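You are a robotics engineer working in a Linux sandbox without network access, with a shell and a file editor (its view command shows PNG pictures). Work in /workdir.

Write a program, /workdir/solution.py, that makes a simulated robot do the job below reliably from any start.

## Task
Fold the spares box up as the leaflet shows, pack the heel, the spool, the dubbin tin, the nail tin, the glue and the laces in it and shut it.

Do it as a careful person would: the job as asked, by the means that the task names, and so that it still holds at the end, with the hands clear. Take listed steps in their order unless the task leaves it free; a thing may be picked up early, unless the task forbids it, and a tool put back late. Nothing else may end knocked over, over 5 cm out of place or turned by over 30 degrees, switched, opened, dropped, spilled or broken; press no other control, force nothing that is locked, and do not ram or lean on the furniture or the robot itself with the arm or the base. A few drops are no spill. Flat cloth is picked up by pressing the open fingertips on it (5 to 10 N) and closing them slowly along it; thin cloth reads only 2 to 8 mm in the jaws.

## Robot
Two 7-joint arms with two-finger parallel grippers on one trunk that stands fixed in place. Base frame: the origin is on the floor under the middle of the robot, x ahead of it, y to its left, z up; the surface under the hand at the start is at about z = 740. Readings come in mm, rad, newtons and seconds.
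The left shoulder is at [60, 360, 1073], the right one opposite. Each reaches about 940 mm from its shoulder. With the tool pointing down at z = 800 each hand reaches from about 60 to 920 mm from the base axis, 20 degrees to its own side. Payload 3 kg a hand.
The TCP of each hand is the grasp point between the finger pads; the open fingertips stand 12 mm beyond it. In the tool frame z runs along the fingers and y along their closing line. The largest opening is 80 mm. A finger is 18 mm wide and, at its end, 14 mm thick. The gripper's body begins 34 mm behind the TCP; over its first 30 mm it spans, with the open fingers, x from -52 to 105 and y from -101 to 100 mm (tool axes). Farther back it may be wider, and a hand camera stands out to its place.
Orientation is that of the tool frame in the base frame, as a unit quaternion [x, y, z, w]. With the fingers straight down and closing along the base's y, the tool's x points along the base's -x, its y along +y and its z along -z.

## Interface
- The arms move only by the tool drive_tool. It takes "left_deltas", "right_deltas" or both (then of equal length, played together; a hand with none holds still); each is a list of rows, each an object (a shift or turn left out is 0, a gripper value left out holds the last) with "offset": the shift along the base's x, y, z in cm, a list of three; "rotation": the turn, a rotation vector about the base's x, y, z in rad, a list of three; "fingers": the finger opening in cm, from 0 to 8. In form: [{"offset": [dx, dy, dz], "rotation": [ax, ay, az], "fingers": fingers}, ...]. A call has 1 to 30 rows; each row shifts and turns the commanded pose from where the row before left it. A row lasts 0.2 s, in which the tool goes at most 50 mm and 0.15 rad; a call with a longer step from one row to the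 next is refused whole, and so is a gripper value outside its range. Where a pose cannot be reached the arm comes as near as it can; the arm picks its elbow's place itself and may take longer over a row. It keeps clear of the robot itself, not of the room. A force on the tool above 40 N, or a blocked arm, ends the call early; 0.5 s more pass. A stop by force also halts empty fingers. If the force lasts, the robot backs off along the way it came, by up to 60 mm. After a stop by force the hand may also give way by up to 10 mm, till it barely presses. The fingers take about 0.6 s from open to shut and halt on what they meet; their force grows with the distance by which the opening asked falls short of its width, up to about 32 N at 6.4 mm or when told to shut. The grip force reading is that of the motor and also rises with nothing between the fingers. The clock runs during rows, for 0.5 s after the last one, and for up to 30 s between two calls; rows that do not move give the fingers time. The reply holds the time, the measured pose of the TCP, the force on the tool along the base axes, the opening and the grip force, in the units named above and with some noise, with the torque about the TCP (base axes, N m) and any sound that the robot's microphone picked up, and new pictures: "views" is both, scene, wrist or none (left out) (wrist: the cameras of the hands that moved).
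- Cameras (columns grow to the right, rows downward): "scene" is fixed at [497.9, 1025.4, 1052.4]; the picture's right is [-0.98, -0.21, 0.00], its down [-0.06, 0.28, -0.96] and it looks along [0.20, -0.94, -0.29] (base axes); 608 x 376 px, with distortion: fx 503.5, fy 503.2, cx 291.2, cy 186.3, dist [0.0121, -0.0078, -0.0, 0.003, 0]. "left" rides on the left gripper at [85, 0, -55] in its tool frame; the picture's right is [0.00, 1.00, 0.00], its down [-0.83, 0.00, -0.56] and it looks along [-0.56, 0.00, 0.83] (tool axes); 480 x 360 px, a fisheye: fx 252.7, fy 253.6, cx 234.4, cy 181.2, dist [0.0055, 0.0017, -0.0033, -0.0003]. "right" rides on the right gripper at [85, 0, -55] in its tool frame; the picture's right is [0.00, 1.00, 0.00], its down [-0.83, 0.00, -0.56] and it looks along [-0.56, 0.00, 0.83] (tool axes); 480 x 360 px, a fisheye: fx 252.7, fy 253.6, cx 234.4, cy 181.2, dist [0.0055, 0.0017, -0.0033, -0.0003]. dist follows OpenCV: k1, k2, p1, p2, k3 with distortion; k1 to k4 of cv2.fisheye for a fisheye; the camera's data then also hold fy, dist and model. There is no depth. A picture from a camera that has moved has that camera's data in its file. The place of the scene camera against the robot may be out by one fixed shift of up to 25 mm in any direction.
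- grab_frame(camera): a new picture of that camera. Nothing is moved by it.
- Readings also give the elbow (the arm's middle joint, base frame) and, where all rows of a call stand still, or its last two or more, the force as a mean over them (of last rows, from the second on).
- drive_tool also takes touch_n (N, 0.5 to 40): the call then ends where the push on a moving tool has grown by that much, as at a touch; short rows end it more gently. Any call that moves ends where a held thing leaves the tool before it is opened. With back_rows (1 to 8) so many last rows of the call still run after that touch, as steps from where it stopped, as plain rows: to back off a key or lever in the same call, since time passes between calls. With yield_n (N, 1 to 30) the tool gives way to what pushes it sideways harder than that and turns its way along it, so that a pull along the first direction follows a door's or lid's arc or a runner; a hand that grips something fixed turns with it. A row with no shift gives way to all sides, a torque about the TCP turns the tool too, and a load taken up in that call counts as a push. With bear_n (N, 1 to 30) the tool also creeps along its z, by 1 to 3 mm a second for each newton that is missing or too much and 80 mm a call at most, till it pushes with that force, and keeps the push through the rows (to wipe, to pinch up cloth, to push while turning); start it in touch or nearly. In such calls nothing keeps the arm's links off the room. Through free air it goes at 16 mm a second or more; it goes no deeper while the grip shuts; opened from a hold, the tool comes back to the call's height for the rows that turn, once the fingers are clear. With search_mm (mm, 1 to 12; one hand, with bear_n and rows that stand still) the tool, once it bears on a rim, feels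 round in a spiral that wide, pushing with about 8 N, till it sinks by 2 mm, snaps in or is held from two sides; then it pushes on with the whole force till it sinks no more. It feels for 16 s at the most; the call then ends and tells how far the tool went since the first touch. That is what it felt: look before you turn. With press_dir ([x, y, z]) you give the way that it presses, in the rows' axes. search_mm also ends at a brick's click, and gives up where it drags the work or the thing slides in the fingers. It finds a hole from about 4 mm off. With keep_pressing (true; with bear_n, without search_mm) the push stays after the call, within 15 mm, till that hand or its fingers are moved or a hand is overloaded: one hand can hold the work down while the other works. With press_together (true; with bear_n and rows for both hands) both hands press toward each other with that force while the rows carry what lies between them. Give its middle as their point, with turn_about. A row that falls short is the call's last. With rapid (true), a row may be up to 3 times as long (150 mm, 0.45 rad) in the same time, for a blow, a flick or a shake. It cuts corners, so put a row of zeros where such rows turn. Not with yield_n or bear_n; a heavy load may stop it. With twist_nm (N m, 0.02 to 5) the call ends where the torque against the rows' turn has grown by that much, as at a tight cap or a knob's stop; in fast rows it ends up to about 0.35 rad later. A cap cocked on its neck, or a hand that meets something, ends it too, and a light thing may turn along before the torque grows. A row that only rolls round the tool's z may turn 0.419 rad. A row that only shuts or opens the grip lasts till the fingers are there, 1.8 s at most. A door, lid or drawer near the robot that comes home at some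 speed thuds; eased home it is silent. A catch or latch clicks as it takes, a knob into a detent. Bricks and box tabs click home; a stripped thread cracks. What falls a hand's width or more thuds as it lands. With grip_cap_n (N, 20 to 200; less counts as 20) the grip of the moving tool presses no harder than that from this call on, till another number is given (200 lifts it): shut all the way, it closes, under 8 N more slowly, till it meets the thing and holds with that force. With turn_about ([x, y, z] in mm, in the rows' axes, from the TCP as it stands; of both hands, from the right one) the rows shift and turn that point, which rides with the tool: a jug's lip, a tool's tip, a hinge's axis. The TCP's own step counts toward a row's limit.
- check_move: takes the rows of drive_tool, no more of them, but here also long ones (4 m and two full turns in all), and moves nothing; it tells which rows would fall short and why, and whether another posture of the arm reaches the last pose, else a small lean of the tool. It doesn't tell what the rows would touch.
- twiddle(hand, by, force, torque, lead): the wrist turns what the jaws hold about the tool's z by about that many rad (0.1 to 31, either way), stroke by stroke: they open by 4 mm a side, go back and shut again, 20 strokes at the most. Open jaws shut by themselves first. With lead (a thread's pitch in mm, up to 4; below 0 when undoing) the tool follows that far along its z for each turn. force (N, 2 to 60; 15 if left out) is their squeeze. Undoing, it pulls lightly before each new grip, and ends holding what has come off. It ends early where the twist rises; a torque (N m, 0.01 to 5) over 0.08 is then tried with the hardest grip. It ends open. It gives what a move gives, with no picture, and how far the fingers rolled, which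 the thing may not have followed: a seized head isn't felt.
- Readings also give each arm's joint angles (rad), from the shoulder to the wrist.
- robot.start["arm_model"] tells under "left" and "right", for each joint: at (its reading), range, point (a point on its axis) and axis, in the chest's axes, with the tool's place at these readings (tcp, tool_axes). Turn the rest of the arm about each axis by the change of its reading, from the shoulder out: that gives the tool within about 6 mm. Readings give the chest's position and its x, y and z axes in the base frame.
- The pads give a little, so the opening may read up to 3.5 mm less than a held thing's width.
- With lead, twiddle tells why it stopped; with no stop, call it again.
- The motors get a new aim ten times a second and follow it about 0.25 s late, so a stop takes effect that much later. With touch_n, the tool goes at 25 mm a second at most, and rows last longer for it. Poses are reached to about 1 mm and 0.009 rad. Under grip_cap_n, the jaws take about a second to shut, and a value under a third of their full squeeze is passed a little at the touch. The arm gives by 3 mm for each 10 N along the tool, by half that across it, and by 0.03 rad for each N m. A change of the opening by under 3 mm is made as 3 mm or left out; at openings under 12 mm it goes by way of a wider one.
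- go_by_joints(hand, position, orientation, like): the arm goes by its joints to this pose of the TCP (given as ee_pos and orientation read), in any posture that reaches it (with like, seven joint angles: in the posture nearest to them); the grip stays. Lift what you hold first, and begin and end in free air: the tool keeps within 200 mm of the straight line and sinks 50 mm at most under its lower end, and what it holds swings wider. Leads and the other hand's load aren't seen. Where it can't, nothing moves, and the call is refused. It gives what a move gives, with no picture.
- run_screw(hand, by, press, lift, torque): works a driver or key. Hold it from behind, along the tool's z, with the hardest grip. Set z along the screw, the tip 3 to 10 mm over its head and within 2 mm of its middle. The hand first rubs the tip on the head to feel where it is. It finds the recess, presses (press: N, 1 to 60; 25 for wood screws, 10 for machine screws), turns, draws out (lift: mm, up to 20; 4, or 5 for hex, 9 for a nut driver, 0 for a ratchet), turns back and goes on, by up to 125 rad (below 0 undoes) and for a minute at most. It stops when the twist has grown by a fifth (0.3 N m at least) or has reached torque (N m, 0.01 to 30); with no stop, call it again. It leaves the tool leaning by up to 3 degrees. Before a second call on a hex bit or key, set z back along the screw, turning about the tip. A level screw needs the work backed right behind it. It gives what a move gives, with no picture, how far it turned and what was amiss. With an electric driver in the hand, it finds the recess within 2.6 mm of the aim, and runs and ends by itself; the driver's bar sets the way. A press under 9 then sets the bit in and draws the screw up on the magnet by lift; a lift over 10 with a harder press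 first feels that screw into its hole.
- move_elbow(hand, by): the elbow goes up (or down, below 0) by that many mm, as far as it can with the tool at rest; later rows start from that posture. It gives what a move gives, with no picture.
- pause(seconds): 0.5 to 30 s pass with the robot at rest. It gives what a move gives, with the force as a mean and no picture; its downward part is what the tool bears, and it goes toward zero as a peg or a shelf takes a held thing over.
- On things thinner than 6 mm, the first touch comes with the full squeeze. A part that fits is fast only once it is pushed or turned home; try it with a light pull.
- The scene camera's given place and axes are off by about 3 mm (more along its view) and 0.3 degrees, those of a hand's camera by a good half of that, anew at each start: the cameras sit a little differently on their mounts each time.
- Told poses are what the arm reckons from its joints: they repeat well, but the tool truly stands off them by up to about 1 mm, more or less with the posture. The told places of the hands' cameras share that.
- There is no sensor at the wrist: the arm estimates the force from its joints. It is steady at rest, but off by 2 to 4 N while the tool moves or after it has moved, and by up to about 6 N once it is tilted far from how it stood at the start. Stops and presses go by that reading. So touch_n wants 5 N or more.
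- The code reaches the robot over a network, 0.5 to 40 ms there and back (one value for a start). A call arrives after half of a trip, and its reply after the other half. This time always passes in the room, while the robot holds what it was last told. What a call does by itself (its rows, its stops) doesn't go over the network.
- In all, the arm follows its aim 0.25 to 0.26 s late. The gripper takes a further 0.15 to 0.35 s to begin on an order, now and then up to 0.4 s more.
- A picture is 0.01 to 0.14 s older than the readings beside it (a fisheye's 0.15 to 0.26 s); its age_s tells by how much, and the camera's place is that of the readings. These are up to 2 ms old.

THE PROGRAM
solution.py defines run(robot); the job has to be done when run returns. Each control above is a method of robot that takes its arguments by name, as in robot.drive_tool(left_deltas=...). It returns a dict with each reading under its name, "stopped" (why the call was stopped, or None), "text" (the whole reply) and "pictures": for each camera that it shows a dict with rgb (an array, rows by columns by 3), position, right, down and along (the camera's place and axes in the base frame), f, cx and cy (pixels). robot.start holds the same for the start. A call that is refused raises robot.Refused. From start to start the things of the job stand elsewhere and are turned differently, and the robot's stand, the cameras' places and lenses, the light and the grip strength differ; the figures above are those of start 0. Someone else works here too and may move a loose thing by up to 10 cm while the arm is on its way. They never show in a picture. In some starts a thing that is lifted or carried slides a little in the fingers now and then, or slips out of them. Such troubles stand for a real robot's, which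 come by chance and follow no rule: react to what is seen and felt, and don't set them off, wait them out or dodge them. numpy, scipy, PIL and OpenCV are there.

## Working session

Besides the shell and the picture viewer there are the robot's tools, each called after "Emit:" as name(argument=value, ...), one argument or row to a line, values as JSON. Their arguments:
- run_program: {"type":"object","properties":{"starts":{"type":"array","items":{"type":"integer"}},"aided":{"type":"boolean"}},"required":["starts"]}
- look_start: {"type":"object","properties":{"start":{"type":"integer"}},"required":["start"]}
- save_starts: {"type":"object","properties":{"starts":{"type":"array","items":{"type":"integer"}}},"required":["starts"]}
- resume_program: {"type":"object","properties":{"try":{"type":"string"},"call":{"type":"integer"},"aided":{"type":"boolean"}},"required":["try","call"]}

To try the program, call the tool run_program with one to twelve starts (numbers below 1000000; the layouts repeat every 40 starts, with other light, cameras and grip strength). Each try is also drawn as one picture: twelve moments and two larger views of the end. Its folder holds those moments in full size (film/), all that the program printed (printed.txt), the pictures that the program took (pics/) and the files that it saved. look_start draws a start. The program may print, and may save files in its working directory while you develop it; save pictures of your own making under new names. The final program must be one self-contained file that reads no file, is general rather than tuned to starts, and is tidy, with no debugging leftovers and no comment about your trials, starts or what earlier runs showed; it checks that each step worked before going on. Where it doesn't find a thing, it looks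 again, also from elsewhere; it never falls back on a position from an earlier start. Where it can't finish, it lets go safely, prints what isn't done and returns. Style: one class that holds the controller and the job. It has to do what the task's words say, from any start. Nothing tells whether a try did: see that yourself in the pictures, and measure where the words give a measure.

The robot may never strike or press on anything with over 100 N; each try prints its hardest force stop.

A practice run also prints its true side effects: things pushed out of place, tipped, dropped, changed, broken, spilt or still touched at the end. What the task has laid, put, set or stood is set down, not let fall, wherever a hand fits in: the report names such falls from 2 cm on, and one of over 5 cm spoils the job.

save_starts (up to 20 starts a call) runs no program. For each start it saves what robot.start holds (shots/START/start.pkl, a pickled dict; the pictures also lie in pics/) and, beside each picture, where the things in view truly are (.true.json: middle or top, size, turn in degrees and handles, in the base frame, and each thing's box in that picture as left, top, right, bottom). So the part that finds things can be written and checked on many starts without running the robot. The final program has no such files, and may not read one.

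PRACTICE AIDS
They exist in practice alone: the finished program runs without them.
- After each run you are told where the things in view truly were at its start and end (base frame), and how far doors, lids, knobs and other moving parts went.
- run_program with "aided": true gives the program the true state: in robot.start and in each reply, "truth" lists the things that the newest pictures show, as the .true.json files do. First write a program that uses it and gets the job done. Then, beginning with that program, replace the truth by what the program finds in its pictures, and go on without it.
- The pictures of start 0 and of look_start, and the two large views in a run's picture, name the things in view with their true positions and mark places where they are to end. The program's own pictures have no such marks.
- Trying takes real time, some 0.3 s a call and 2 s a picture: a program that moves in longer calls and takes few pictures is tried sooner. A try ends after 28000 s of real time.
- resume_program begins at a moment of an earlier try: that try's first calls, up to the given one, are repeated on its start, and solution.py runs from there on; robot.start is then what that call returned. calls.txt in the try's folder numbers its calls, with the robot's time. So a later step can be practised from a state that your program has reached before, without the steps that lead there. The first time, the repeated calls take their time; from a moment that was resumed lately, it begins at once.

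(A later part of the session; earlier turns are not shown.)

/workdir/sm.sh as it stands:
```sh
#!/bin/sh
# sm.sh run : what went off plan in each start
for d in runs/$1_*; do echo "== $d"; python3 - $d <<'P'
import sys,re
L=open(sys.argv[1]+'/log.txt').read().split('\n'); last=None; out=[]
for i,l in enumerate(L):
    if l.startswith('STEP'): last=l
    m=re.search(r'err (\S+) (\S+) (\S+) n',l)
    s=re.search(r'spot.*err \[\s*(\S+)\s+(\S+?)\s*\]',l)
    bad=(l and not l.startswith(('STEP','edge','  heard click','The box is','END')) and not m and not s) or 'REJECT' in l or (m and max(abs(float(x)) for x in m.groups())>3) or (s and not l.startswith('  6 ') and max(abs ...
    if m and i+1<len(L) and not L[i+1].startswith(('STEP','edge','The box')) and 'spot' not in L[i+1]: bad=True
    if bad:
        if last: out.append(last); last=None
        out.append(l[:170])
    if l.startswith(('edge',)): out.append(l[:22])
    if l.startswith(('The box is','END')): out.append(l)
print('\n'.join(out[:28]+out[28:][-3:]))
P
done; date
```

Emit:
run_program(
  starts=[0,1,20,22,34,35],
  aided=true,
)

```text
start 0: the program ran to its end; ended at 549 s after 279 calls; force stops 0; side effects: none; picture: runs/060_start0/film.png
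truly, at the start (base frame, mm): spares box middle [654.0, 224.0, 742.0], turned -6.0 degrees; heel middle [839.0, -29.0, 748.0], turned 179.0 degrees; spares box inside top [655.0, 226.0, 743.0], turned -6.0 degrees; spool middle [715.0, -176.0, 751.0], turned -136.0 degrees; dubbin tin middle [596.0, -39.0, 748.0], turned -50.0 degrees; nail tin middle [746.0, -87.0, 748.0], turned -70.0 degrees; glue middle [499.0, -44.0, 749.0], turned 115.0 degrees; laces middle [620.0, -133.0, 749.0], turned -130.0 degrees; spares box back wall middle [666.0, 337.0, 742.0], turned to -0.1 degrees (shut 90.0, open 0.0); spares box left back ear middle [528.0, 350.0, 742.0], turned to -0.0 degrees (shut 90.0, open 0.0); spares box left side middle [517.0, 238.0, 742.0], turned to -0.0 degrees (shut 90.0, open 0.0); spares box lid middle [677.0, 445.0, 742.0], turned to 0.1 degrees (shut 90.0, open 0.0); spares box left lid wing middle [550.0, 461.0, 742.0], turned to 0.0 degrees (shut 90.0, open 0.0); spares box right back ear middle [803.0, 322.0, 742.0], turned to -0.0 degrees (shut 90.0, open 0.0); spares box front wall middle [643.0, 112.0, 742.0], turned to 0.0 degrees (shut 90.0, open 0.0); spares box left front ear middle [506.0, 126.0, 742.0], turned to 0.0 degrees (shut 90.0, open 0.0)
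truly, at the end (base frame, mm): spares box middle [563.0, -2.0, 741.0], turned -2.0 degrees; heel middle [839.0, -29.0, 748.0], turned 179.0 degrees; spares box inside top [563.0, 0.0, 743.0], turned -2.0 degrees; spool middle [715.0, -176.0, 751.0], turned -136.0 degrees; dubbin tin middle [768.0, -135.0, 748.0], turned -54.0 degrees; nail tin middle [788.0, -196.0, 748.0], turned -74.0 degrees; glue middle [490.0, -191.0, 749.0], turned 90.0 degrees; laces middle [631.0, -190.0, 749.0], turned -91.0 degrees; spares box inner wall middle [560.0, -102.0, 803.0], turned to 53.6 degrees (shut 90.0, open 0.0); spares box wall top middle [559.0, -123.0, 785.0], turned to 42.7 degrees (shut 90.0, open 0.0); spares box lid flap middle [574.0, 316.0, 796.0], turned to 1.3 degrees (shut 90.0, open 0.0); spares box right front ear middle [663.0, -91.0, 780.0], turned to 86.6 degrees (shut 90.0, open 0.0); spares box front wall middle [559.0, -106.0, 762.0], turned to 49.0 degrees (shut 90.0, open 0.0); spares box right lid wing middle [698.0, 214.0, 774.0], turned to 1.4 degrees (shut 90.0, open 0.0); spares box lid middle [570.0, 215.0, 772.0], turned to -1.5 degrees (shut 90.0, open 0.0); spares box left lid wing middle [465.0, 218.0, 793.0], turned to 93.1 degrees (shut 90.0, open 0.0)
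truly, parts that move: spares box back wall turns from 90 (shut) to 0 (open) degrees: -0.1 at the start, -1.3 to 17.2 on the way, 14.2 at the end; spares box left back ear turns from 90 (shut) to 0 (open) degrees: -0 at the start, -0 to 164.8 on the way, 94.3 at the end; spares box left side turns from 90 (shut) to 0 (open) degrees: -0 at the start, -0.6 to 91.4 on the way, 55.4 at the end; spares box lid turns from 90 (shut) to 0 (open) degrees: 0.1 at the start, -1.6 to 13.4 on the way, -1.5 at the end; spares box left lid wing turns from 90 (shut) to 0 (open) degrees: 0 at the start, 0 to 161.6 on the way, 93.1 at the end; spares box right back ear turns from 90 (shut) to 0 (open) degrees: -0 at the start, -0 to 166.3 on the way, 94.8 at the end; spares box front wall turns from 90 (shut) to 0 (open) degrees: 0 at the start, 0 to 90.5 on the way, 49 at the end; spares box left front ear turns from 90 (shut) to 0 (open) degrees: 0 at the start, -0.1 to 166.4 on the way, 86.5 at the end

start 1: the program ran to its end; ended at 346 s after 182 calls; force stops 0; side effects: none; picture: runs/060_start1/film.png
truly, at the start (base frame, mm): spares box middle [683.0, 195.0, 742.0], turned 14.0 degrees; heel middle [563.0, 18.0, 751.0], turned -103.0 degrees; spares box inside top [683.0, 196.0, 743.0], turned 14.0 degrees; spool middle [683.0, -112.0, 751.0], turned -13.0 degrees; dubbin tin middle [766.0, -86.0, 748.0], turned -44.0 degrees; nail tin middle [847.0, -55.0, 748.0], turned 109.0 degrees; glue middle [577.0, -75.0, 749.0], turned -48.0 degrees; laces middle [782.0, -217.0, 749.0], turned -153.0 degrees; spares box left side middle [549.0, 161.0, 742.0], turned to -0.0 degrees (shut 90.0, open 0.0); spares box left back ear middle [522.0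, 270.0, 742.0], turned to 0.0 degrees (shut 90.0, open 0.0); spares box left front ear middle [577.0, 52.0, 741.0], turned to -0.0 degrees (shut 90.0, open 0.0); spares box back wall middle [656.0, 304.0, 742.0], turned to -0.0 degrees (shut 90.0, open 0.0); spares box left lid wing middle [505.0, 381.0, 742.0], turned to -0.0 degrees (shut 90.0, open 0.0); spares box front wall middle [711.0, 85.0, 742.0], turned to -0.0 degrees (shut 90.0, open 0.0); spares box wall top middle [719.0, 56.0, 742.0], turned to -0.0 degrees (shut 90.0, open 0.0); spares box lid middle [629.0, 409.0, 742.0], turned to 0.0 degrees (shut 90.0, open 0.0)
truly, at the end (base frame, mm): spares box middle [341.0, 86.0, 93.0], turned -175.0 degrees; heel middle [609.0, -242.0, 748.0], turned -95.0 degrees; spool middle [684.0, -300.0, 751.0], turned -12.0 degrees; dubbin tin middle [775.0, -295.0, 748.0], turned -41.0 degrees; nail tin middle [696.0, -246.0, 748.0], turned 154.0 degrees; glue middle [550.0, -295.0, 749.0], turned -90.0 degrees; laces middle [782.0, -217.0, 749.0], turned -153.0 degrees; suede eraser middle [662.0, -532.0, 757.0], turned -90.0 degrees; cream jar middle [572.0, -547.0, 763.0], turned -90.0 degrees
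truly, parts that move: spares box left side turns from 90 (shut) to 0 (open) degrees: -0 at the start, -1.5 to 88.5 on the way, 46.7 at the end; spares box left back ear turns from 90 (shut) to 0 (open) degrees: 0 at the start, 0 to 165.3 on the way, 94.9 at the end; spares box left front ear turns from 90 (shut) to 0 (open) degrees: -0 at the start, -0 to 165.3 on the way, 85.2 at the end; spares box back wall turns from 90 (shut) to 0 (open) degrees: -0 at the start, -0.7 to 2.2 on the way, -0 at the end; spares box left lid wing turns from 90 (shut) to 0 (open) degrees: -0 at the start, -0 to -0 on the way, 0 at the end; spares box front wall turns from 90 (shut) to 0 (open) degrees: -0 at the start, -0 to 12.7 on the way, 12.7 at the end; spares box wall top turns from 90 (shut) to 0 (open) degrees: -0 at the start, -0 to 1.1 on the way, 0.3 at the end; spares box lid turns from 90 (shut) to 0 (open) degrees: 0 at the start, -0.1 to 0 on the way, 0 at the end

start 20: the program ran to its end; ended at 468 s after 226 calls; force stops 2, the hardest at 43 N; side effects: none; picture: runs/060_start20/film.png
truly, at the start (base frame, mm): spares box middle [645.0, 107.0, 741.0], turned -8.0 degrees; heel middle [835.0, -292.0, 748.0], turned 89.0 degrees; spares box inside top [645.0, 109.0, 743.0], turned -8.0 degrees; spool middle [630.0, -179.0, 751.0], turned 96.0 degrees; dubbin tin middle [699.0, -207.0, 748.0], turned -157.0 degrees; nail tin middle [899.0, -376.0, 748.0], turned 111.0 degrees; glue middle [671.0, -334.0, 749.0], turned -151.0 degrees; laces middle [574.0, -322.0, 749.0], turned 61.0 degrees; spares box back wall middle [661.0, 219.0, 741.0], turned to -0.0 degrees (shut 90.0, open 0.0); spares box inner wall middle [620.0, -63.0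, 741.0], turned to -0.0 degrees (shut 90.0, open 0.0); spares box right side middle [782.0, 87.0, 741.0], turned to 0.0 degrees (shut 90.0, open 0.0); spares box front wall middle [628.0, -5.0, 741.0], turned to -0.0 degrees (shut 90.0, open 0.0); spares box left side middle [508.0, 127.0, 741.0], turned to 0.0 degrees (shut 90.0, open 0.0); spares box wall top middle [624.0, -34.0, 741.0], turned to -0.0 degrees (shut 90.0, open 0.0); spares box right back ear middle [798.0, 199.0, 741.0], turned to 0.0 degrees (shut 90.0, open 0.0); spares box left back ear middle [525.0, 239.0, 741.0], turned to 0.0 degrees (shut 90.0, open 0.0)
truly, at the end (base frame, mm): spares box middle [602.0, 122.0, 741.0], turned 13.0 degrees; heel middle [835.0, -292.0, 748.0], turned 89.0 degrees; spares box inside top [601.0, 124.0, 743.0], turned 13.0 degrees; spool middle [692.0, -402.0, 751.0], turned 98.0 degrees; dubbin tin middle [699.0, -207.0, 748.0], turned -157.0 degrees; nail tin middle [899.0, -376.0, 748.0], turned 111.0 degrees; glue middle [671.0, -334.0, 749.0], turned -151.0 degrees; laces middle [574.0, -322.0, 749.0], turned 61.0 degrees; spares box inner wall middle [625.0, 24.0, 801.0], turned to 54.6 degrees (shut 90.0, open 0.0); spares box wall top middle [630.0, 3.0, 784.0], turned to 46.7 degrees (shut 90.0, open 0.0); spares box left front ear middle [523.0, 17.0, 780.0], turned to 89.3 degrees (shut 90.0, open 0.0); spares box front wall middle [626.0, 20.0, 761.0], turned to 46.8 degrees (shut 90.0, open 0.0); spares box right front ear middle [719.0, 64.0, 780.0], turned to 89.1 degrees (shut 90.0, open 0.0); spares box lid flap middle [526.0, 438.0, 741.0], turned to 0.0 degrees (shut 90.0, open 0.0); spares box lid middle [550.0, 337.0, 742.0], turned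 to -0.0 degrees (shut 90.0, open 0.0); spares box right lid wing middle [673.0, 370.0, 742.0], turned to 0.1 degrees (shut 90.0, open 0.0)
truly, parts that move: spares box back wall turns from 90 (shut) to 0 (open) degrees: -0 at the start, -0.7 to 2.3 on the way, 0 at the end; spares box inner wall turns from 90 (shut) to 0 (open) degrees: -0 at the start, -0 to 110.9 on the way, 54.6 at the end; spares box right side turns from 90 (shut) to 0 (open) degrees: 0 at the start, -0.1 to 92 on the way, 86.7 at the end; spares box front wall turns from 90 (shut) to 0 (open) degrees: -0 at the start, -0 to 90.5 on the way, 46.8 at the end; spares box left side turns from 90 (shut) to 0 (open) degrees: 0 at the start, -1.2 to 92 on the way, 85 at the end; spares box wall top turns from 90 (shut) to 0 (open) degrees: -0 at the start, -0 to 98.6 on the way, 46.7 at the end; spares box right back ear turns from 90 (shut) to 0 (open) degrees: 0 at the start, 0 to 166.2 on the way, 95.7 at the end; spares box left back ear turns from 90 (shut) to 0 (open) degrees: 0 at the start, 0 to 164.5 on the way, 94.6 at the end

start 22: the program ran to its end; ended at 501 s after 252 calls; force stops 1, the hardest at 40 N; side effects: none; picture: runs/060_start22/film.png
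truly, at the start (base frame, mm): spares box middle [475.0, 246.0, 742.0], turned 11.0 degrees; heel middle [649.0, -127.0, 748.0], turned -51.0 degrees; spares box inside top [475.0, 248.0, 743.0], turned 11.0 degrees; spool middle [513.0, -196.0, 751.0], turned 104.0 degrees; dubbin tin middle [330.0, -14.0, 748.0], turned 26.0 degrees; nail tin middle [371.0, -203.0, 748.0], turned -28.0 degrees; glue middle [527.0, -20.0, 749.0], turned 174.0 degrees; laces middle [678.0, -233.0, 749.0], turned -173.0 degrees; leaflet middle [778.0, 244.0, 873.0], turned -88.0 degrees; spares box right side middle [611.0, 273.0, 742.0], turned to -0.0 degrees (shut 90.0, open 0.0); spares box right back ear middle [589.0, 383.0, 742.0], turned to -0.0 degrees (shut 90.0, open 0.0); spares box right front ear middle [632.0, 162.0, 742.0], turned to 0.0 degrees (shut 90.0, open 0.0); spares box back wall middle [454.0, 357.0, 742.0], turned to -0.1 degrees (shut 90.0, open 0.0); spares box inner wall middle [508.0, 77.0, 742.0], turned to 0.0 degrees (shut 90.0, open 0.0); spares box right lid wing middle [558.0, 491.0, 742.0], turned to 0.0 degrees (shut 90.0, open 0.0); spares box front wall middle [497.0, 135.0, 742.0], turned to 0.0 degrees (shut 90.0, open 0.0)
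truly, at the end (base frame, mm): spares box middle [435.0, -1.0, 741.0], turned 2.0 degrees; heel middle [649.0, -127.0, 748.0], turned -51.0 degrees; spares box inside top [435.0, 0.0, 743.0], turned 2.0 degrees; spool middle [513.0, -196.0, 751.0], turned 104.0 degrees; dubbin tin middle [396.0, -301.0, 748.0], turned 25.0 degrees; nail tin middle [371.0, -203.0, 748.0], turned -28.0 degrees; glue middle [529.0, -291.0, 749.0], turned 90.0 degrees; laces middle [678.0, -233.0, 749.0], turned -173.0 degrees; spares box lid flap middle [427.0, 313.0, 810.0], turned to 1.4 degrees (shut 90.0, open 0.0); spares box wall top middle [438.0, -85.0, 795.0], turned to 80.8 degrees (shut 90.0, open 0.0); spares box front wall middle [438.0, -88.0, 768.0], turned to 89.5 degrees (shut 90.0, open 0.0); spares box inner wall middle [438.0, -81.0, 770.0], turned to 98.3 degrees (shut 90.0, open 0.0); spares box lid middle [430.0, 214.0, 780.0], turned to -0.6 degrees (shut 90.0, open 0.0); spares box right lid wing middle [557.0, 221.0, 781.0], turned to 0.0 degrees (shut 90.0, open 0.0); spares box right side middle [548.0, 2.0, 768.0], turned to 88.8 degrees (shut 90.0, open 0.0); spares box left lid wing middle [302.0, 214.0, 781.0], turned to 0.1 degrees (shut 90.0, open 0.0)
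truly, parts that move: spares box right side turns from 90 (shut) to 0 (open) degrees: -0 at the start, -0.2 to 92 on the way, 88.8 at the end; spares box right back ear turns from 90 (shut) to 0 (open) degrees: -0 at the start, -0 to 166.4 on the way, 94 at the end; spares box right front ear turns from 90 (shut) to 0 (open) degrees: 0 at the start, 0 to 165.8 on the way, 89.6 at the end; spares box back wall turns from 90 (shut) to 0 (open) degrees: -0.1 at the start, -0.9 to 17.1 on the way, 17.1 at the end; spares box inner wall turns from 90 (shut) to 0 (open) degrees: 0 at the start, 0 to 109.3 on the way, 98.3 at the end; spares box right lid wing turns from 90 (shut) to 0 (open) degrees: 0 at the start, -0.2 to 0.1 on the way, 0 at the end; spares box front wall turns from 90 (shut) to 0 (open) degrees: 0 at the start, 0 to 90.5 on the way, 89.5 at the end; spares box left back ear turns from 90 (shut) to 0 (open) degrees: -0 at the start, -0 to 165.6 on the way, 95.1 at the end

start 34: the program ran to its end; ended at 691 s after 343 calls; force stops 2, the hardest at 44 N; side effects: none; picture: runs/060_start34/film.png
truly, at the start (base frame, mm): spares box middle [494.0, 253.0, 741.0], turned 28.0 degrees; heel middle [468.0, -144.0, 748.0], turned 152.0 degrees; spares box inside top [494.0, 254.0, 743.0], turned 28.0 degrees; spool middle [606.0, 24.0, 751.0], turned 141.0 degrees; dubbin tin middle [572.0, -81.0, 748.0], turned 116.0 degrees; nail tin middle [701.0, -231.0, 748.0], turned -155.0 degrees; glue middle [409.0, -20.0, 749.0], turned 103.0 degrees; laces middle [745.0, -75.0, 749.0], turned 80.0 degrees; spares box right side middle [617.0, 318.0, 741.0], turned to 0.0 degrees (shut 90.0, open 0.0); spares box right front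 ear middle [669.0, 218.0, 741.0], turned to -0.0 degrees (shut 90.0, open 0.0); leaflet middle [850.0, 234.0, 873.0], turned -89.0 degrees; spares box right back ear middle [564.0, 417.0, 741.0], turned to 0.0 degrees (shut 90.0, open 0.0); spares box front wall middle [548.0, 153.0, 741.0], turned to -0.0 degrees (shut 90.0, open 0.0); spares box wall top middle [562.0, 126.0, 741.0], turned to -0.0 degrees (shut 90.0, open 0.0); spares box inner wall middle [575.0, 100.0, 741.0], turned to -0.0 degrees (shut 90.0, open 0.0); spares box back wall middle [441.0, 353.0, 741.0], turned to -0.0 degrees (shut 90.0, open 0.0)
truly, at the end (base frame, mm): spares box middle [518.0, -2.0, 741.0], turned 1.0 degrees; heel middle [466.0, -245.0, 748.0], turned 89.0 degrees; spares box inside top [518.0, -1.0, 743.0], turned 1.0 degrees; spool middle [776.0, -250.0, 751.0], turned 148.0 degrees; dubbin tin middle [572.0, -251.0, 748.0], turned 116.0 degrees; nail tin middle [701.0, -231.0, 748.0], turned -155.0 degrees; glue middle [387.0, -242.0, 749.0], turned 90.0 degrees; laces middle [745.0, -75.0, 749.0], turned 80.0 degrees; spares box lid flap middle [515.0, 315.0, 801.0], turned to 1.4 degrees (shut 90.0, open 0.0); spares box wall top middle [519.0, -86.0, 795.0], turned to 80.4 degrees (shut 90.0, open 0.0); spares box front wall middle [519.0, -89.0, 768.0], turned to 89.5 degrees (shut 90.0, open 0.0); spares box inner wall middle [519.0, -82.0, 770.0], turned to 98.7 degrees (shut 90.0, open 0.0); spares box lid middle [516.0, 215.0, 775.0], turned to -1.2 degrees (shut 90.0, open 0.0); spares box left lid wing middle [411.0, 212.0, 796.0], turned to 95.0 degrees (shut 90.0, open 0.0); spares box right lid wing middle [644.0, 219.0, 777.0], turned to 1.4 degrees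 (shut 90.0, open 0.0); spares box left side middle [406.0, -3.0, 768.0], turned to 88.7 degrees (shut 90.0, open 0.0)
truly, parts that move: spares box right side turns from 90 (shut) to 0 (open) degrees: 0 at the start, -0.1 to 92 on the way, 88.7 at the end; spares box right front ear turns from 90 (shut) to 0 (open) degrees: -0 at the start, -0 to 166.1 on the way, 89.7 at the end; spares box right back ear turns from 90 (shut) to 0 (open) degrees: 0 at the start, 0 to 165.2 on the way, 92.7 at the end; spares box front wall turns from 90 (shut) to 0 (open) degrees: -0 at the start, -0 to 90.5 on the way, 89.5 at the end; spares box wall top turns from 90 (shut) to 0 (open) degrees: -0 at the start, -0 to 98.6 on the way, 80.4 at the end; spares box inner wall turns from 90 (shut) to 0 (open) degrees: -0 at the start, -1.8 to 110.8 on the way, 98.7 at the end; spares box back wall turns from 90 (shut) to 0 (open) degrees: -0 at the start, -1.4 to 17.5 on the way, 15.3 at the end; spares box left back ear turns from 90 (shut) to 0 (open) degrees: 0 at the start, 0 to 164.4 on the way, 94.1 at the end

start 35: the program ran to its end; ended at 313 s after 158 calls; force stops 1, the hardest at 40 N; side effects: spares box right back ear is still touched; picture: runs/060_start35/film.png
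truly, at the start (base frame, mm): spares box middle [679.0, 185.0, 742.0], turned 39.0 degrees; heel middle [659.0, -79.0, 748.0], turned -49.0 degrees; spares box inside top [678.0, 186.0, 743.0], turned 39.0 degrees; spool middle [717.0, -294.0, 751.0], turned -154.0 degrees; dubbin tin middle [684.0, -164.0, 748.0], turned -52.0 degrees; nail tin middle [838.0, -142.0, 748.0], turned 103.0 degrees; glue middle [917.0, -197.0, 749.0], turned -66.0 degrees; laces middle [601.0, -206.0, 749.0], turned 51.0 degrees; spares box back wall middle [608.0, 273.0, 742.0], turned to -0.1 degrees (shut 90.0, open 0.0); spares box left side middle [572.0, 98.0, 742.0], turned to -0.0 degrees (shut 90.0, open 0.0); spares box left back ear middle [501.0, 185.0, 742.0], turned to -0.0 degrees (shut 90.0, open 0.0); spares box front wall middle [750.0, 97.0, 742.0], turned to 0.0 degrees (shut 90.0, open 0.0); spares box right side middle [786.0, 272.0, 742.0], turned to -0.0 degrees (shut 90.0, open 0.0); spares box left front ear middle [643.0, 11.0, 742.0], turned to 0.0 degrees (shut 90.0, open 0.0); spares box wall top middle [769.0, 74.0, 742.0], turned to -0.0 degrees (shut 90.0, open 0.0); spares box lid middle [539.0, 357.0, 742.0], turned to 0.1 degrees (shut 90.0, open 0.0)
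truly, at the end (base frame, mm): spares box middle [499.0, 714.0, 803.0], turned -56.0 degrees; heel middle [589.0, -345.0, 748.0], turned -93.0 degrees; spares box inside top [498.0, 715.0, 805.0], turned -56.0 degrees; spool middle [717.0, -294.0, 751.0], turned -154.0 degrees; dubbin tin middle [685.0, -347.0, 748.0], turned -52.0 degrees; nail tin middle [812.0, -352.0, 748.0], turned 146.0 degrees; glue middle [917.0, -197.0, 749.0], turned -66.0 degrees; laces middle [601.0, -206.0, 749.0], turned 51.0 degrees; spares box right back ear middle [570.0, 706.0, 961.0], turned to 14.7 degrees (shut 90.0, open 0.0); spares box right lid wing middle [616.0, 794.0, 1019.0], turned to 0.0 degrees (shut 90.0, open 0.0); spares box right side middle [549.0, 623.0, 889.0], turned to 28.1 degrees (shut 90.0, open 0.0); spares box back wall middle [527.0, 797.0, 874.0], turned to -1.2 degrees (shut 90.0, open 0.0); spares box lid middle [556.0, 877.0, 941.0], turned to -0.4 degrees (shut 90.0, open 0.0); spares box right front ear middle [500.0, 565.0, 839.0], turned to 84.0 degrees (shut 90.0, open 0.0); spares box left back ear middle [436.0, 840.0, 810.0], turned to 94.4 degrees (shut 90.0, open 0.0); spares box front wall middle [470.0, 631.0, 731.0], turned to 0.9 degrees (shut 90.0, open 0.0)
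truly, parts that move: spares box back wall turns from 90 (shut) to 0 (open) degrees: -0.1 at the start, -1.3 to 0.1 on the way, -1.2 at the end; spares box left side turns from 90 (shut) to 0 (open) degrees: -0 at the start, -1.9 to 90.1 on the way, 47.6 at the end; spares box left back ear turns from 90 (shut) to 0 (open) degrees: -0 at the start, -0.2 to 164.6 on the way, 94.4 at the end; spares box front wall turns from 90 (shut) to 0 (open) degrees: 0 at the start, 0 to 0.9 on the way, 0.9 at the end; spares box right side turns from 90 (shut) to 0 (open) degrees: -0 at the start, -0.1 to 92 on the way, 28.1 at the end; spares box left front ear turns from 90 (shut) to 0 (open) degrees: 0 at the start, 0 to 164.3 on the way, 85.1 at the end; spares box wall top turns from 90 (shut) to 0 (open) degrees: -0 at the start, -0 to -0 on the way, -0 at the end; spares box lid turns from 90 (shut) to 0 (open) degrees: 0.1 at the start, -0.4 to 0.1 on the way, -0.4 at the end
```

```bash
cd /workdir && ./sm.sh 060 | cut -c1-200
```

```text
== runs/060_start0
edge 448.0 leaflet 844
STEP lock the front wall 175
  STOP call 187 roll_front stopped in row 10 (right hand): the held thing left the tool; the commanded pose is now the measured one
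  STOP call 188 roll_front stopped in row 6 (right hand): the held thing left the tool; the commanded pose is now the measured one
  STOP call 189 roll_front stopped in row 3 (right hand): the held thing left the tool; the commanded pose is now the measured one
STEP fold the near wing 224
238 476s REJECT 560 -2 -0.8 err -1.6 0.6 0.2 n85 m0.19 FW=90(49) WT=80(43) IW=99(54) BW=16 NS=89 NFE=90(86) NBE=93 FS=89 FFE=90(87) FBE=93
241 478s box 561 -3 -0.7 err -0.5 -0.0 0.3 n96 m0.15 FW=90(49) WT=80(43) IW=99(54) BW=15 NS=89 NFE=90(86) NBE=93 FS=89 FFE=90(87) FBE=93
255 511s REJECT 562 -3 -1.0 err -0.8 -0.4 0.0 n84 m0.14 FW=90(49) WT=80(43) IW=99(54) BW=15 NS=89 NFE=90(86) NBE=93 FS=89 FFE=90(87) FBE=93
258 512s box 563 -4 -0.9 err -0.4 -0.8 0.1 n95 m0.17 FW=90(49) WT=80(43) IW=99(54) BW=14 NS=89 NFE=90(86) NBE=93 FS=89 FFE=90(87) FBE=93
  MISS call 260 right 4 every row is in reach
273 545s REJECT 562 -2 -2.0 err -0.9 -0.4 0.0 n83 m0.11 FW=90(49) WT=80(43) IW=99(54) BW=14 NW=94(93) NS=89 NFE=90(86) NBE=93 FS=89 FFE=90(87) FBE=93
276 547s REJECT 575 -12 -0.4 err 12.4 -9.9 1.6 n180 m1.62 FW=90(49) WT=80(43) IW=99(54) BW=9 NW=-67(93) NS=89 NFE=90(86) NBE=93 FS=89 FFE=90(87) FBE=93
279 549s REJECT 564 -10 -1.3 err 1.1 -7.5 0.7 n133 m1.26 FW=90(49) WT=80(43) IW=99(54) BW=12 NW=86(93) NS=89 NFE=90 NBE=93 FS=89 FFE=90(87) FBE=93
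Stopped: the box can't be made out. Not done: fold the box, pack the heel, pack the glue, pack the laces, pack the dubbin tin, pack the nail tin, pack the spool, look at 
  withdraw 279 RuntimeError("the box can't be made out")
END 549s cpu 8s
== runs/060_start1
edge 498.0 leaflet 953
STEP raise the front wall 167
  STOP call 175 hold_down stopped in row 17 (left hand): the held thing left the tool; the commanded pose is now the measured one
Stopped: row 1 steps farther than a row can; nothing moved. Not done: fold the box, pack the heel, pack the glue, pack the laces, pack the dubbin tin, pack the nail tin, 
  withdraw 176 Refused('row 1 steps farther than a row can; nothing moved')
  heard thud, thud withdraw
  MISS call 177 left 71 every row is in reach
END 346s cpu 6s
== runs/060_start20
edge 498.0 leaflet 895
STEP lift the far ears 36
51 91s box 561 112 1.1 err -0.4 0.7 0.1 n233 m0.17 NFE=14 NBE=14 FFE=6 FBE=6
STEP lock the front wall 149
  STOP call 162 roll_front stopped in row 3 (right hand): the held thing left the tool; the commanded pose is now the measured one
  STOP call 163 roll_front stopped in row 3 (right hand): the held thing left the tool; the commanded pose is now the measured one
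181 382s box 560 118 -3.4 err -0.2 0.1 -0.4 n224 m0.19 FW=45(47) WT=11(46) IW=-0(54) NS=59 NFE=85(89) NBE=93 FS=59 FFE=84(89) FBE=95
  STOP call 193 roll_front stopped in row 3 (right hand): the force on the tool passed its limit at 43 N (the readings are from after the stop); th
While trying to lock the front wall: stopped in row 3 (right hand): the force on the tool passed its limit at 43 N (the readings are from after the stop); the commanded p
  withdraw 193 RuntimeError('stopped in row 3 (right hand): the force on the tool passed its limit at 43 N (the readings are 
203 424s box 591 114 8.3 err -0.8 0.4 0.3 n240 m0.25 FW=47(48) WT=12(50) IW=-2(51) NS=56(54) NFE=85(94) NBE=93 FS=57 FFE=85(90) FBE=96
  STOP call 215 roll_front stopped in row 7 (right hand): the force on the tool passed its limit at 41 N (the readings are from after the stop); th
While trying to lock the front wall: stopped in row 7 (right hand): the force on the tool passed its limit at 41 N (the readings are from after the stop); the commanded p
  withdraw 215 RuntimeError('stopped in row 7 (right hand): the force on the tool passed its limit at 41 N (the readings are 
  MISS call 217 right 60 right hand would fall short: row 1 (row 1: the arm would meet the other arm; short by 61.0 mm and 0.0 rad; no clear posture reaches the last
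226 468s box 601 123 13.3 err -1.2 0.7 0.3 n253 m0.21 FW=46(47) WT=12(47) IW=-0(55) NS=60 NFE=85(89) NBE=93 FS=56 FFE=85(89) FBE=95
Stopped: couldn't lock the front wall. Not done: fold the box, pack the heel, pack the glue, pack the laces, pack the dubbin tin, pack the nail tin, pack the spool, look 
  withdraw 226 RuntimeError("couldn't lock the front wall")
END 468s cpu 7s
== runs/060_start22
edge 252.0 leaflet 676
STEP lift the near ears 35
49 84s box 436 114 -0.0 err 1.3 0.6 -0.0 n230 m0.19 
STEP fold the back ears 93
  STOP call 99 fold_ears stopped in row 9 (right hand): the force on the tool passed its limit at 40 N (the readings are from after the stop); th
While trying to fold the back ears: stopped in row 9 (right hand): the force on the tool passed its limit at 40 N (the readings are from after the stop); the commanded po
  withdraw 99 RuntimeError('stopped in row 9 (right hand): the force on the tool passed its limit at 40 N (the readings are 
109 201s box 440 111 1.8 err 1.1 0.2 -0.2 n248 m0.24 NFE=85 NBE=50 FFE=85(86) FBE=14
STEP fold the near wing 225
  MISS call 226 right 113 right hand would fall short: row 1 (row 1: the arm would meet the other arm; short by 111.0 mm and 0.0 rad; another posture of the arm reach
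While trying to fold the near wing: the right hand fell short of its pose
  withdraw 227 RuntimeError('the right hand fell short of its pose')
  MISS call 229 right 49 right hand would fall short: row 1 (row 1: the arm would meet the robot's body; short by 50.0 mm and 0.0 rad; no clear posture reaches the l
234 478s box 437 -1 1.8 err 2.2 -0.3 -0.2 n222 m0.27 FW=90(90) WT=80(81) IW=99(98) BW=16 NS=89 NFE=90(90) NBE=93 FS=89 FFE=90(90) FBE=93
  MISS call 235 right 112 right hand would fall short: row 1 (row 1: the arm would meet the robot's body; short by 112.0 mm and 0.0 rad; another posture of the arm re
While trying to fold the near wing: the right hand fell short of its pose
  withdraw 236 RuntimeError('the right hand fell short of its pose')
  MISS call 238 right 53 right hand would fall short: row 1 (row 1: the arm would meet the robot's body; short by 54.0 mm and 0.0 rad; no clear posture reaches the l
243 490s box 437 -1 1.8 err 2.1 -0.1 -0.2 n222 m0.29 FW=90(90) WT=80(81) IW=99(98) BW=16 NS=89 NFE=90(90) NBE=93 FS=89 FFE=90(90) FBE=93
  MISS call 244 right 112 right hand would fall short: row 1 (row 1: the arm would meet the robot's body; short by 113.0 mm and 0.0 rad; another posture of the arm re
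While trying to fold the near wing: the right hand fell short of its pose
  withdraw 245 RuntimeError('the right hand fell short of its pose')
  MISS call 247 right 58 right hand would fall short: row 1 (row 1: the arm would meet the robot's body; short by 59.0 mm and 0.0 rad; no clear posture reaches the l
252 501s box 437 -1 1.8 err 2.0 -0.0 -0.2 n222 m0.27 FW=90(90) WT=80(81) IW=99(98) BW=16 NS=89 NFE=90(90) NBE=93 FS=89 FFE=90(90) FBE=93
Stopped: couldn't fold the near wing. Not done: fold the box, pack the heel, pack the glue, pack the laces, pack the dubbin tin, pack the nail tin, pack the spool, look a
  withdraw 252 RuntimeError("couldn't fold the near wing")
END 501s cpu 7s
== runs/060_start34
edge 300.0 leaflet 756
STEP lift the near ears 61
75 122s box 496 224 21.4 err -0.8 0.3 0.4 n198 m0.19 
STEP raise the near side 155
  STOP call 157 hold_down stopped in row 4 (left hand): the force on the tool passed its limit at 40 N (the readings are from after the stop); the
While trying to raise the near side: stopped in row 4 (left hand): the force on the tool passed its limit at 40 N (the readings are from after the stop); the commanded po
  withdraw 157 RuntimeError('stopped in row 4 (left hand): the force on the tool passed its limit at 40 N (the readings are f
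163 310s box 518 111 0.3 err -0.6 -0.4 0.3 n252 m0.22 NFE=85 NBE=94 FS=50 FFE=85(86) FBE=95
STEP raise the front wall 177
  MISS call 189 right 52 right hand would fall short: row 1 (row 1: joint 1, 7 at its end (1 is at the shoulder); short by 36.0 mm and 0.209 rad; another posture of 
While trying to raise the front wall: the right hand fell short of its pose
  withdraw 190 RuntimeError('the right hand fell short of its pose')
200 392s box 520 118 -0.9 err 0.2 -0.2 0.1 n224 m0.25 FW=31(29) WT=3(5) NS=46 NFE=85(85) NBE=95 FS=50 FFE=85(86) FBE=96
  MISS call 212 right 59 right hand would fall short: row 1 (row 1: joint 1, 7 at its end (1 is at the shoulder); short by 40.0 mm and 0.244 rad; another posture of 
While trying to raise the front wall: the right hand fell short of its pose
  withdraw 213 RuntimeError('the right hand fell short of its pose')
STEP lock the front wall 223
  MISS call 228 left 5 left hand would fall short: row 1 (row 1: the arm would meet the other arm; short by 6.0 mm and 0.017 rad; another posture of the arm reache
  STOP call 235 roll_front stopped in row 3 (right hand): the force on the tool passed its limit at 44 N (the readings are from after the stop) (ha
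While trying to lock the front wall: stopped in row 3 (right hand): the force on the tool passed its limit at 44 N (the readings are from after the stop) (hand on the oth
  withdraw 235 RuntimeError('stopped in row 3 (right hand): the force on the tool passed its limit at 44 N (the readings are 
  STOP call 237 withdraw stopped in row 1 (left hand): the arm was blocked (hand on something outside); the commanded pose is now the measured on
245 482s box 525 115 0.7 err -0.6 -0.8 -0.3 n226 m0.18 FW=43(43) WT=5(6) NS=54 NFE=86(86) NBE=95 FS=54 FFE=85(86) FBE=96
  STOP call 257 roll_front stopped in row 10 (right hand): the held thing left the tool; the commanded pose is now the measured one
  STOP call 258 roll_front stopped in row 4 (right hand): the held thing left the tool; the commanded pose is now the measured one
STEP fold the far wing 310
  MISS call 313 right 91 every row is in reach
While trying to fold the far wing: the right hand fell short of its pose
Stopped: couldn't fold the far wing. Not done: fold the box, pack the heel, pack the glue, pack the laces, pack the dubbin tin, pack the nail tin, pack the spool, look at
  withdraw 343 RuntimeError("couldn't fold the far wing")
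END 691s cpu 9s
== runs/060_start35
edge 498.0 leaflet 884
STEP raise the front wall 141
  STOP call 145 raise_front stopped in row 28 (right hand): the force on the tool passed its limit at 40 N (the readings are from after the stop); t
While trying to raise the front wall: stopped in row 28 (right hand): the force on the tool passed its limit at 40 N (the readings are from after the stop); the commanded
  withdraw 145 RuntimeError('stopped in row 28 (right hand): the force on the tool passed its limit at 40 N (the readings are
152 308s REJECT 617 397 6.0 err 118.3 38.4 62.0 n15 m0.41 FW=64 NS=32 NFE=49 NBE=94(94) FS=41(28) FFE=69(84) FBE=94(15)
155 311s REJECT 602 682 8.3 err 125.8 44.4 62.3 n15 m0.55 FW=62 NS=31 NFE=68 NBE=94(94) FS=41(28) FFE=73(84) FBE=90(9)
  MISS call 156 left 242 every row is in reach
  MISS call 157 right 241 right hand would fall short: row 1 (row 1: the arm is stretched; short by 242.0 mm and 0.0 rad; no clear posture reaches the last pose from 
Stopped: the left hand fell short of its pose. Not done: fold the box, pack the heel, pack the glue, pack the laces, pack the dubbin tin, pack the nail tin, pack the spoo
  withdraw 158 RuntimeError('the left hand fell short of its pose')
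END 313s cpu 6s
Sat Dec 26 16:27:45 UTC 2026
```

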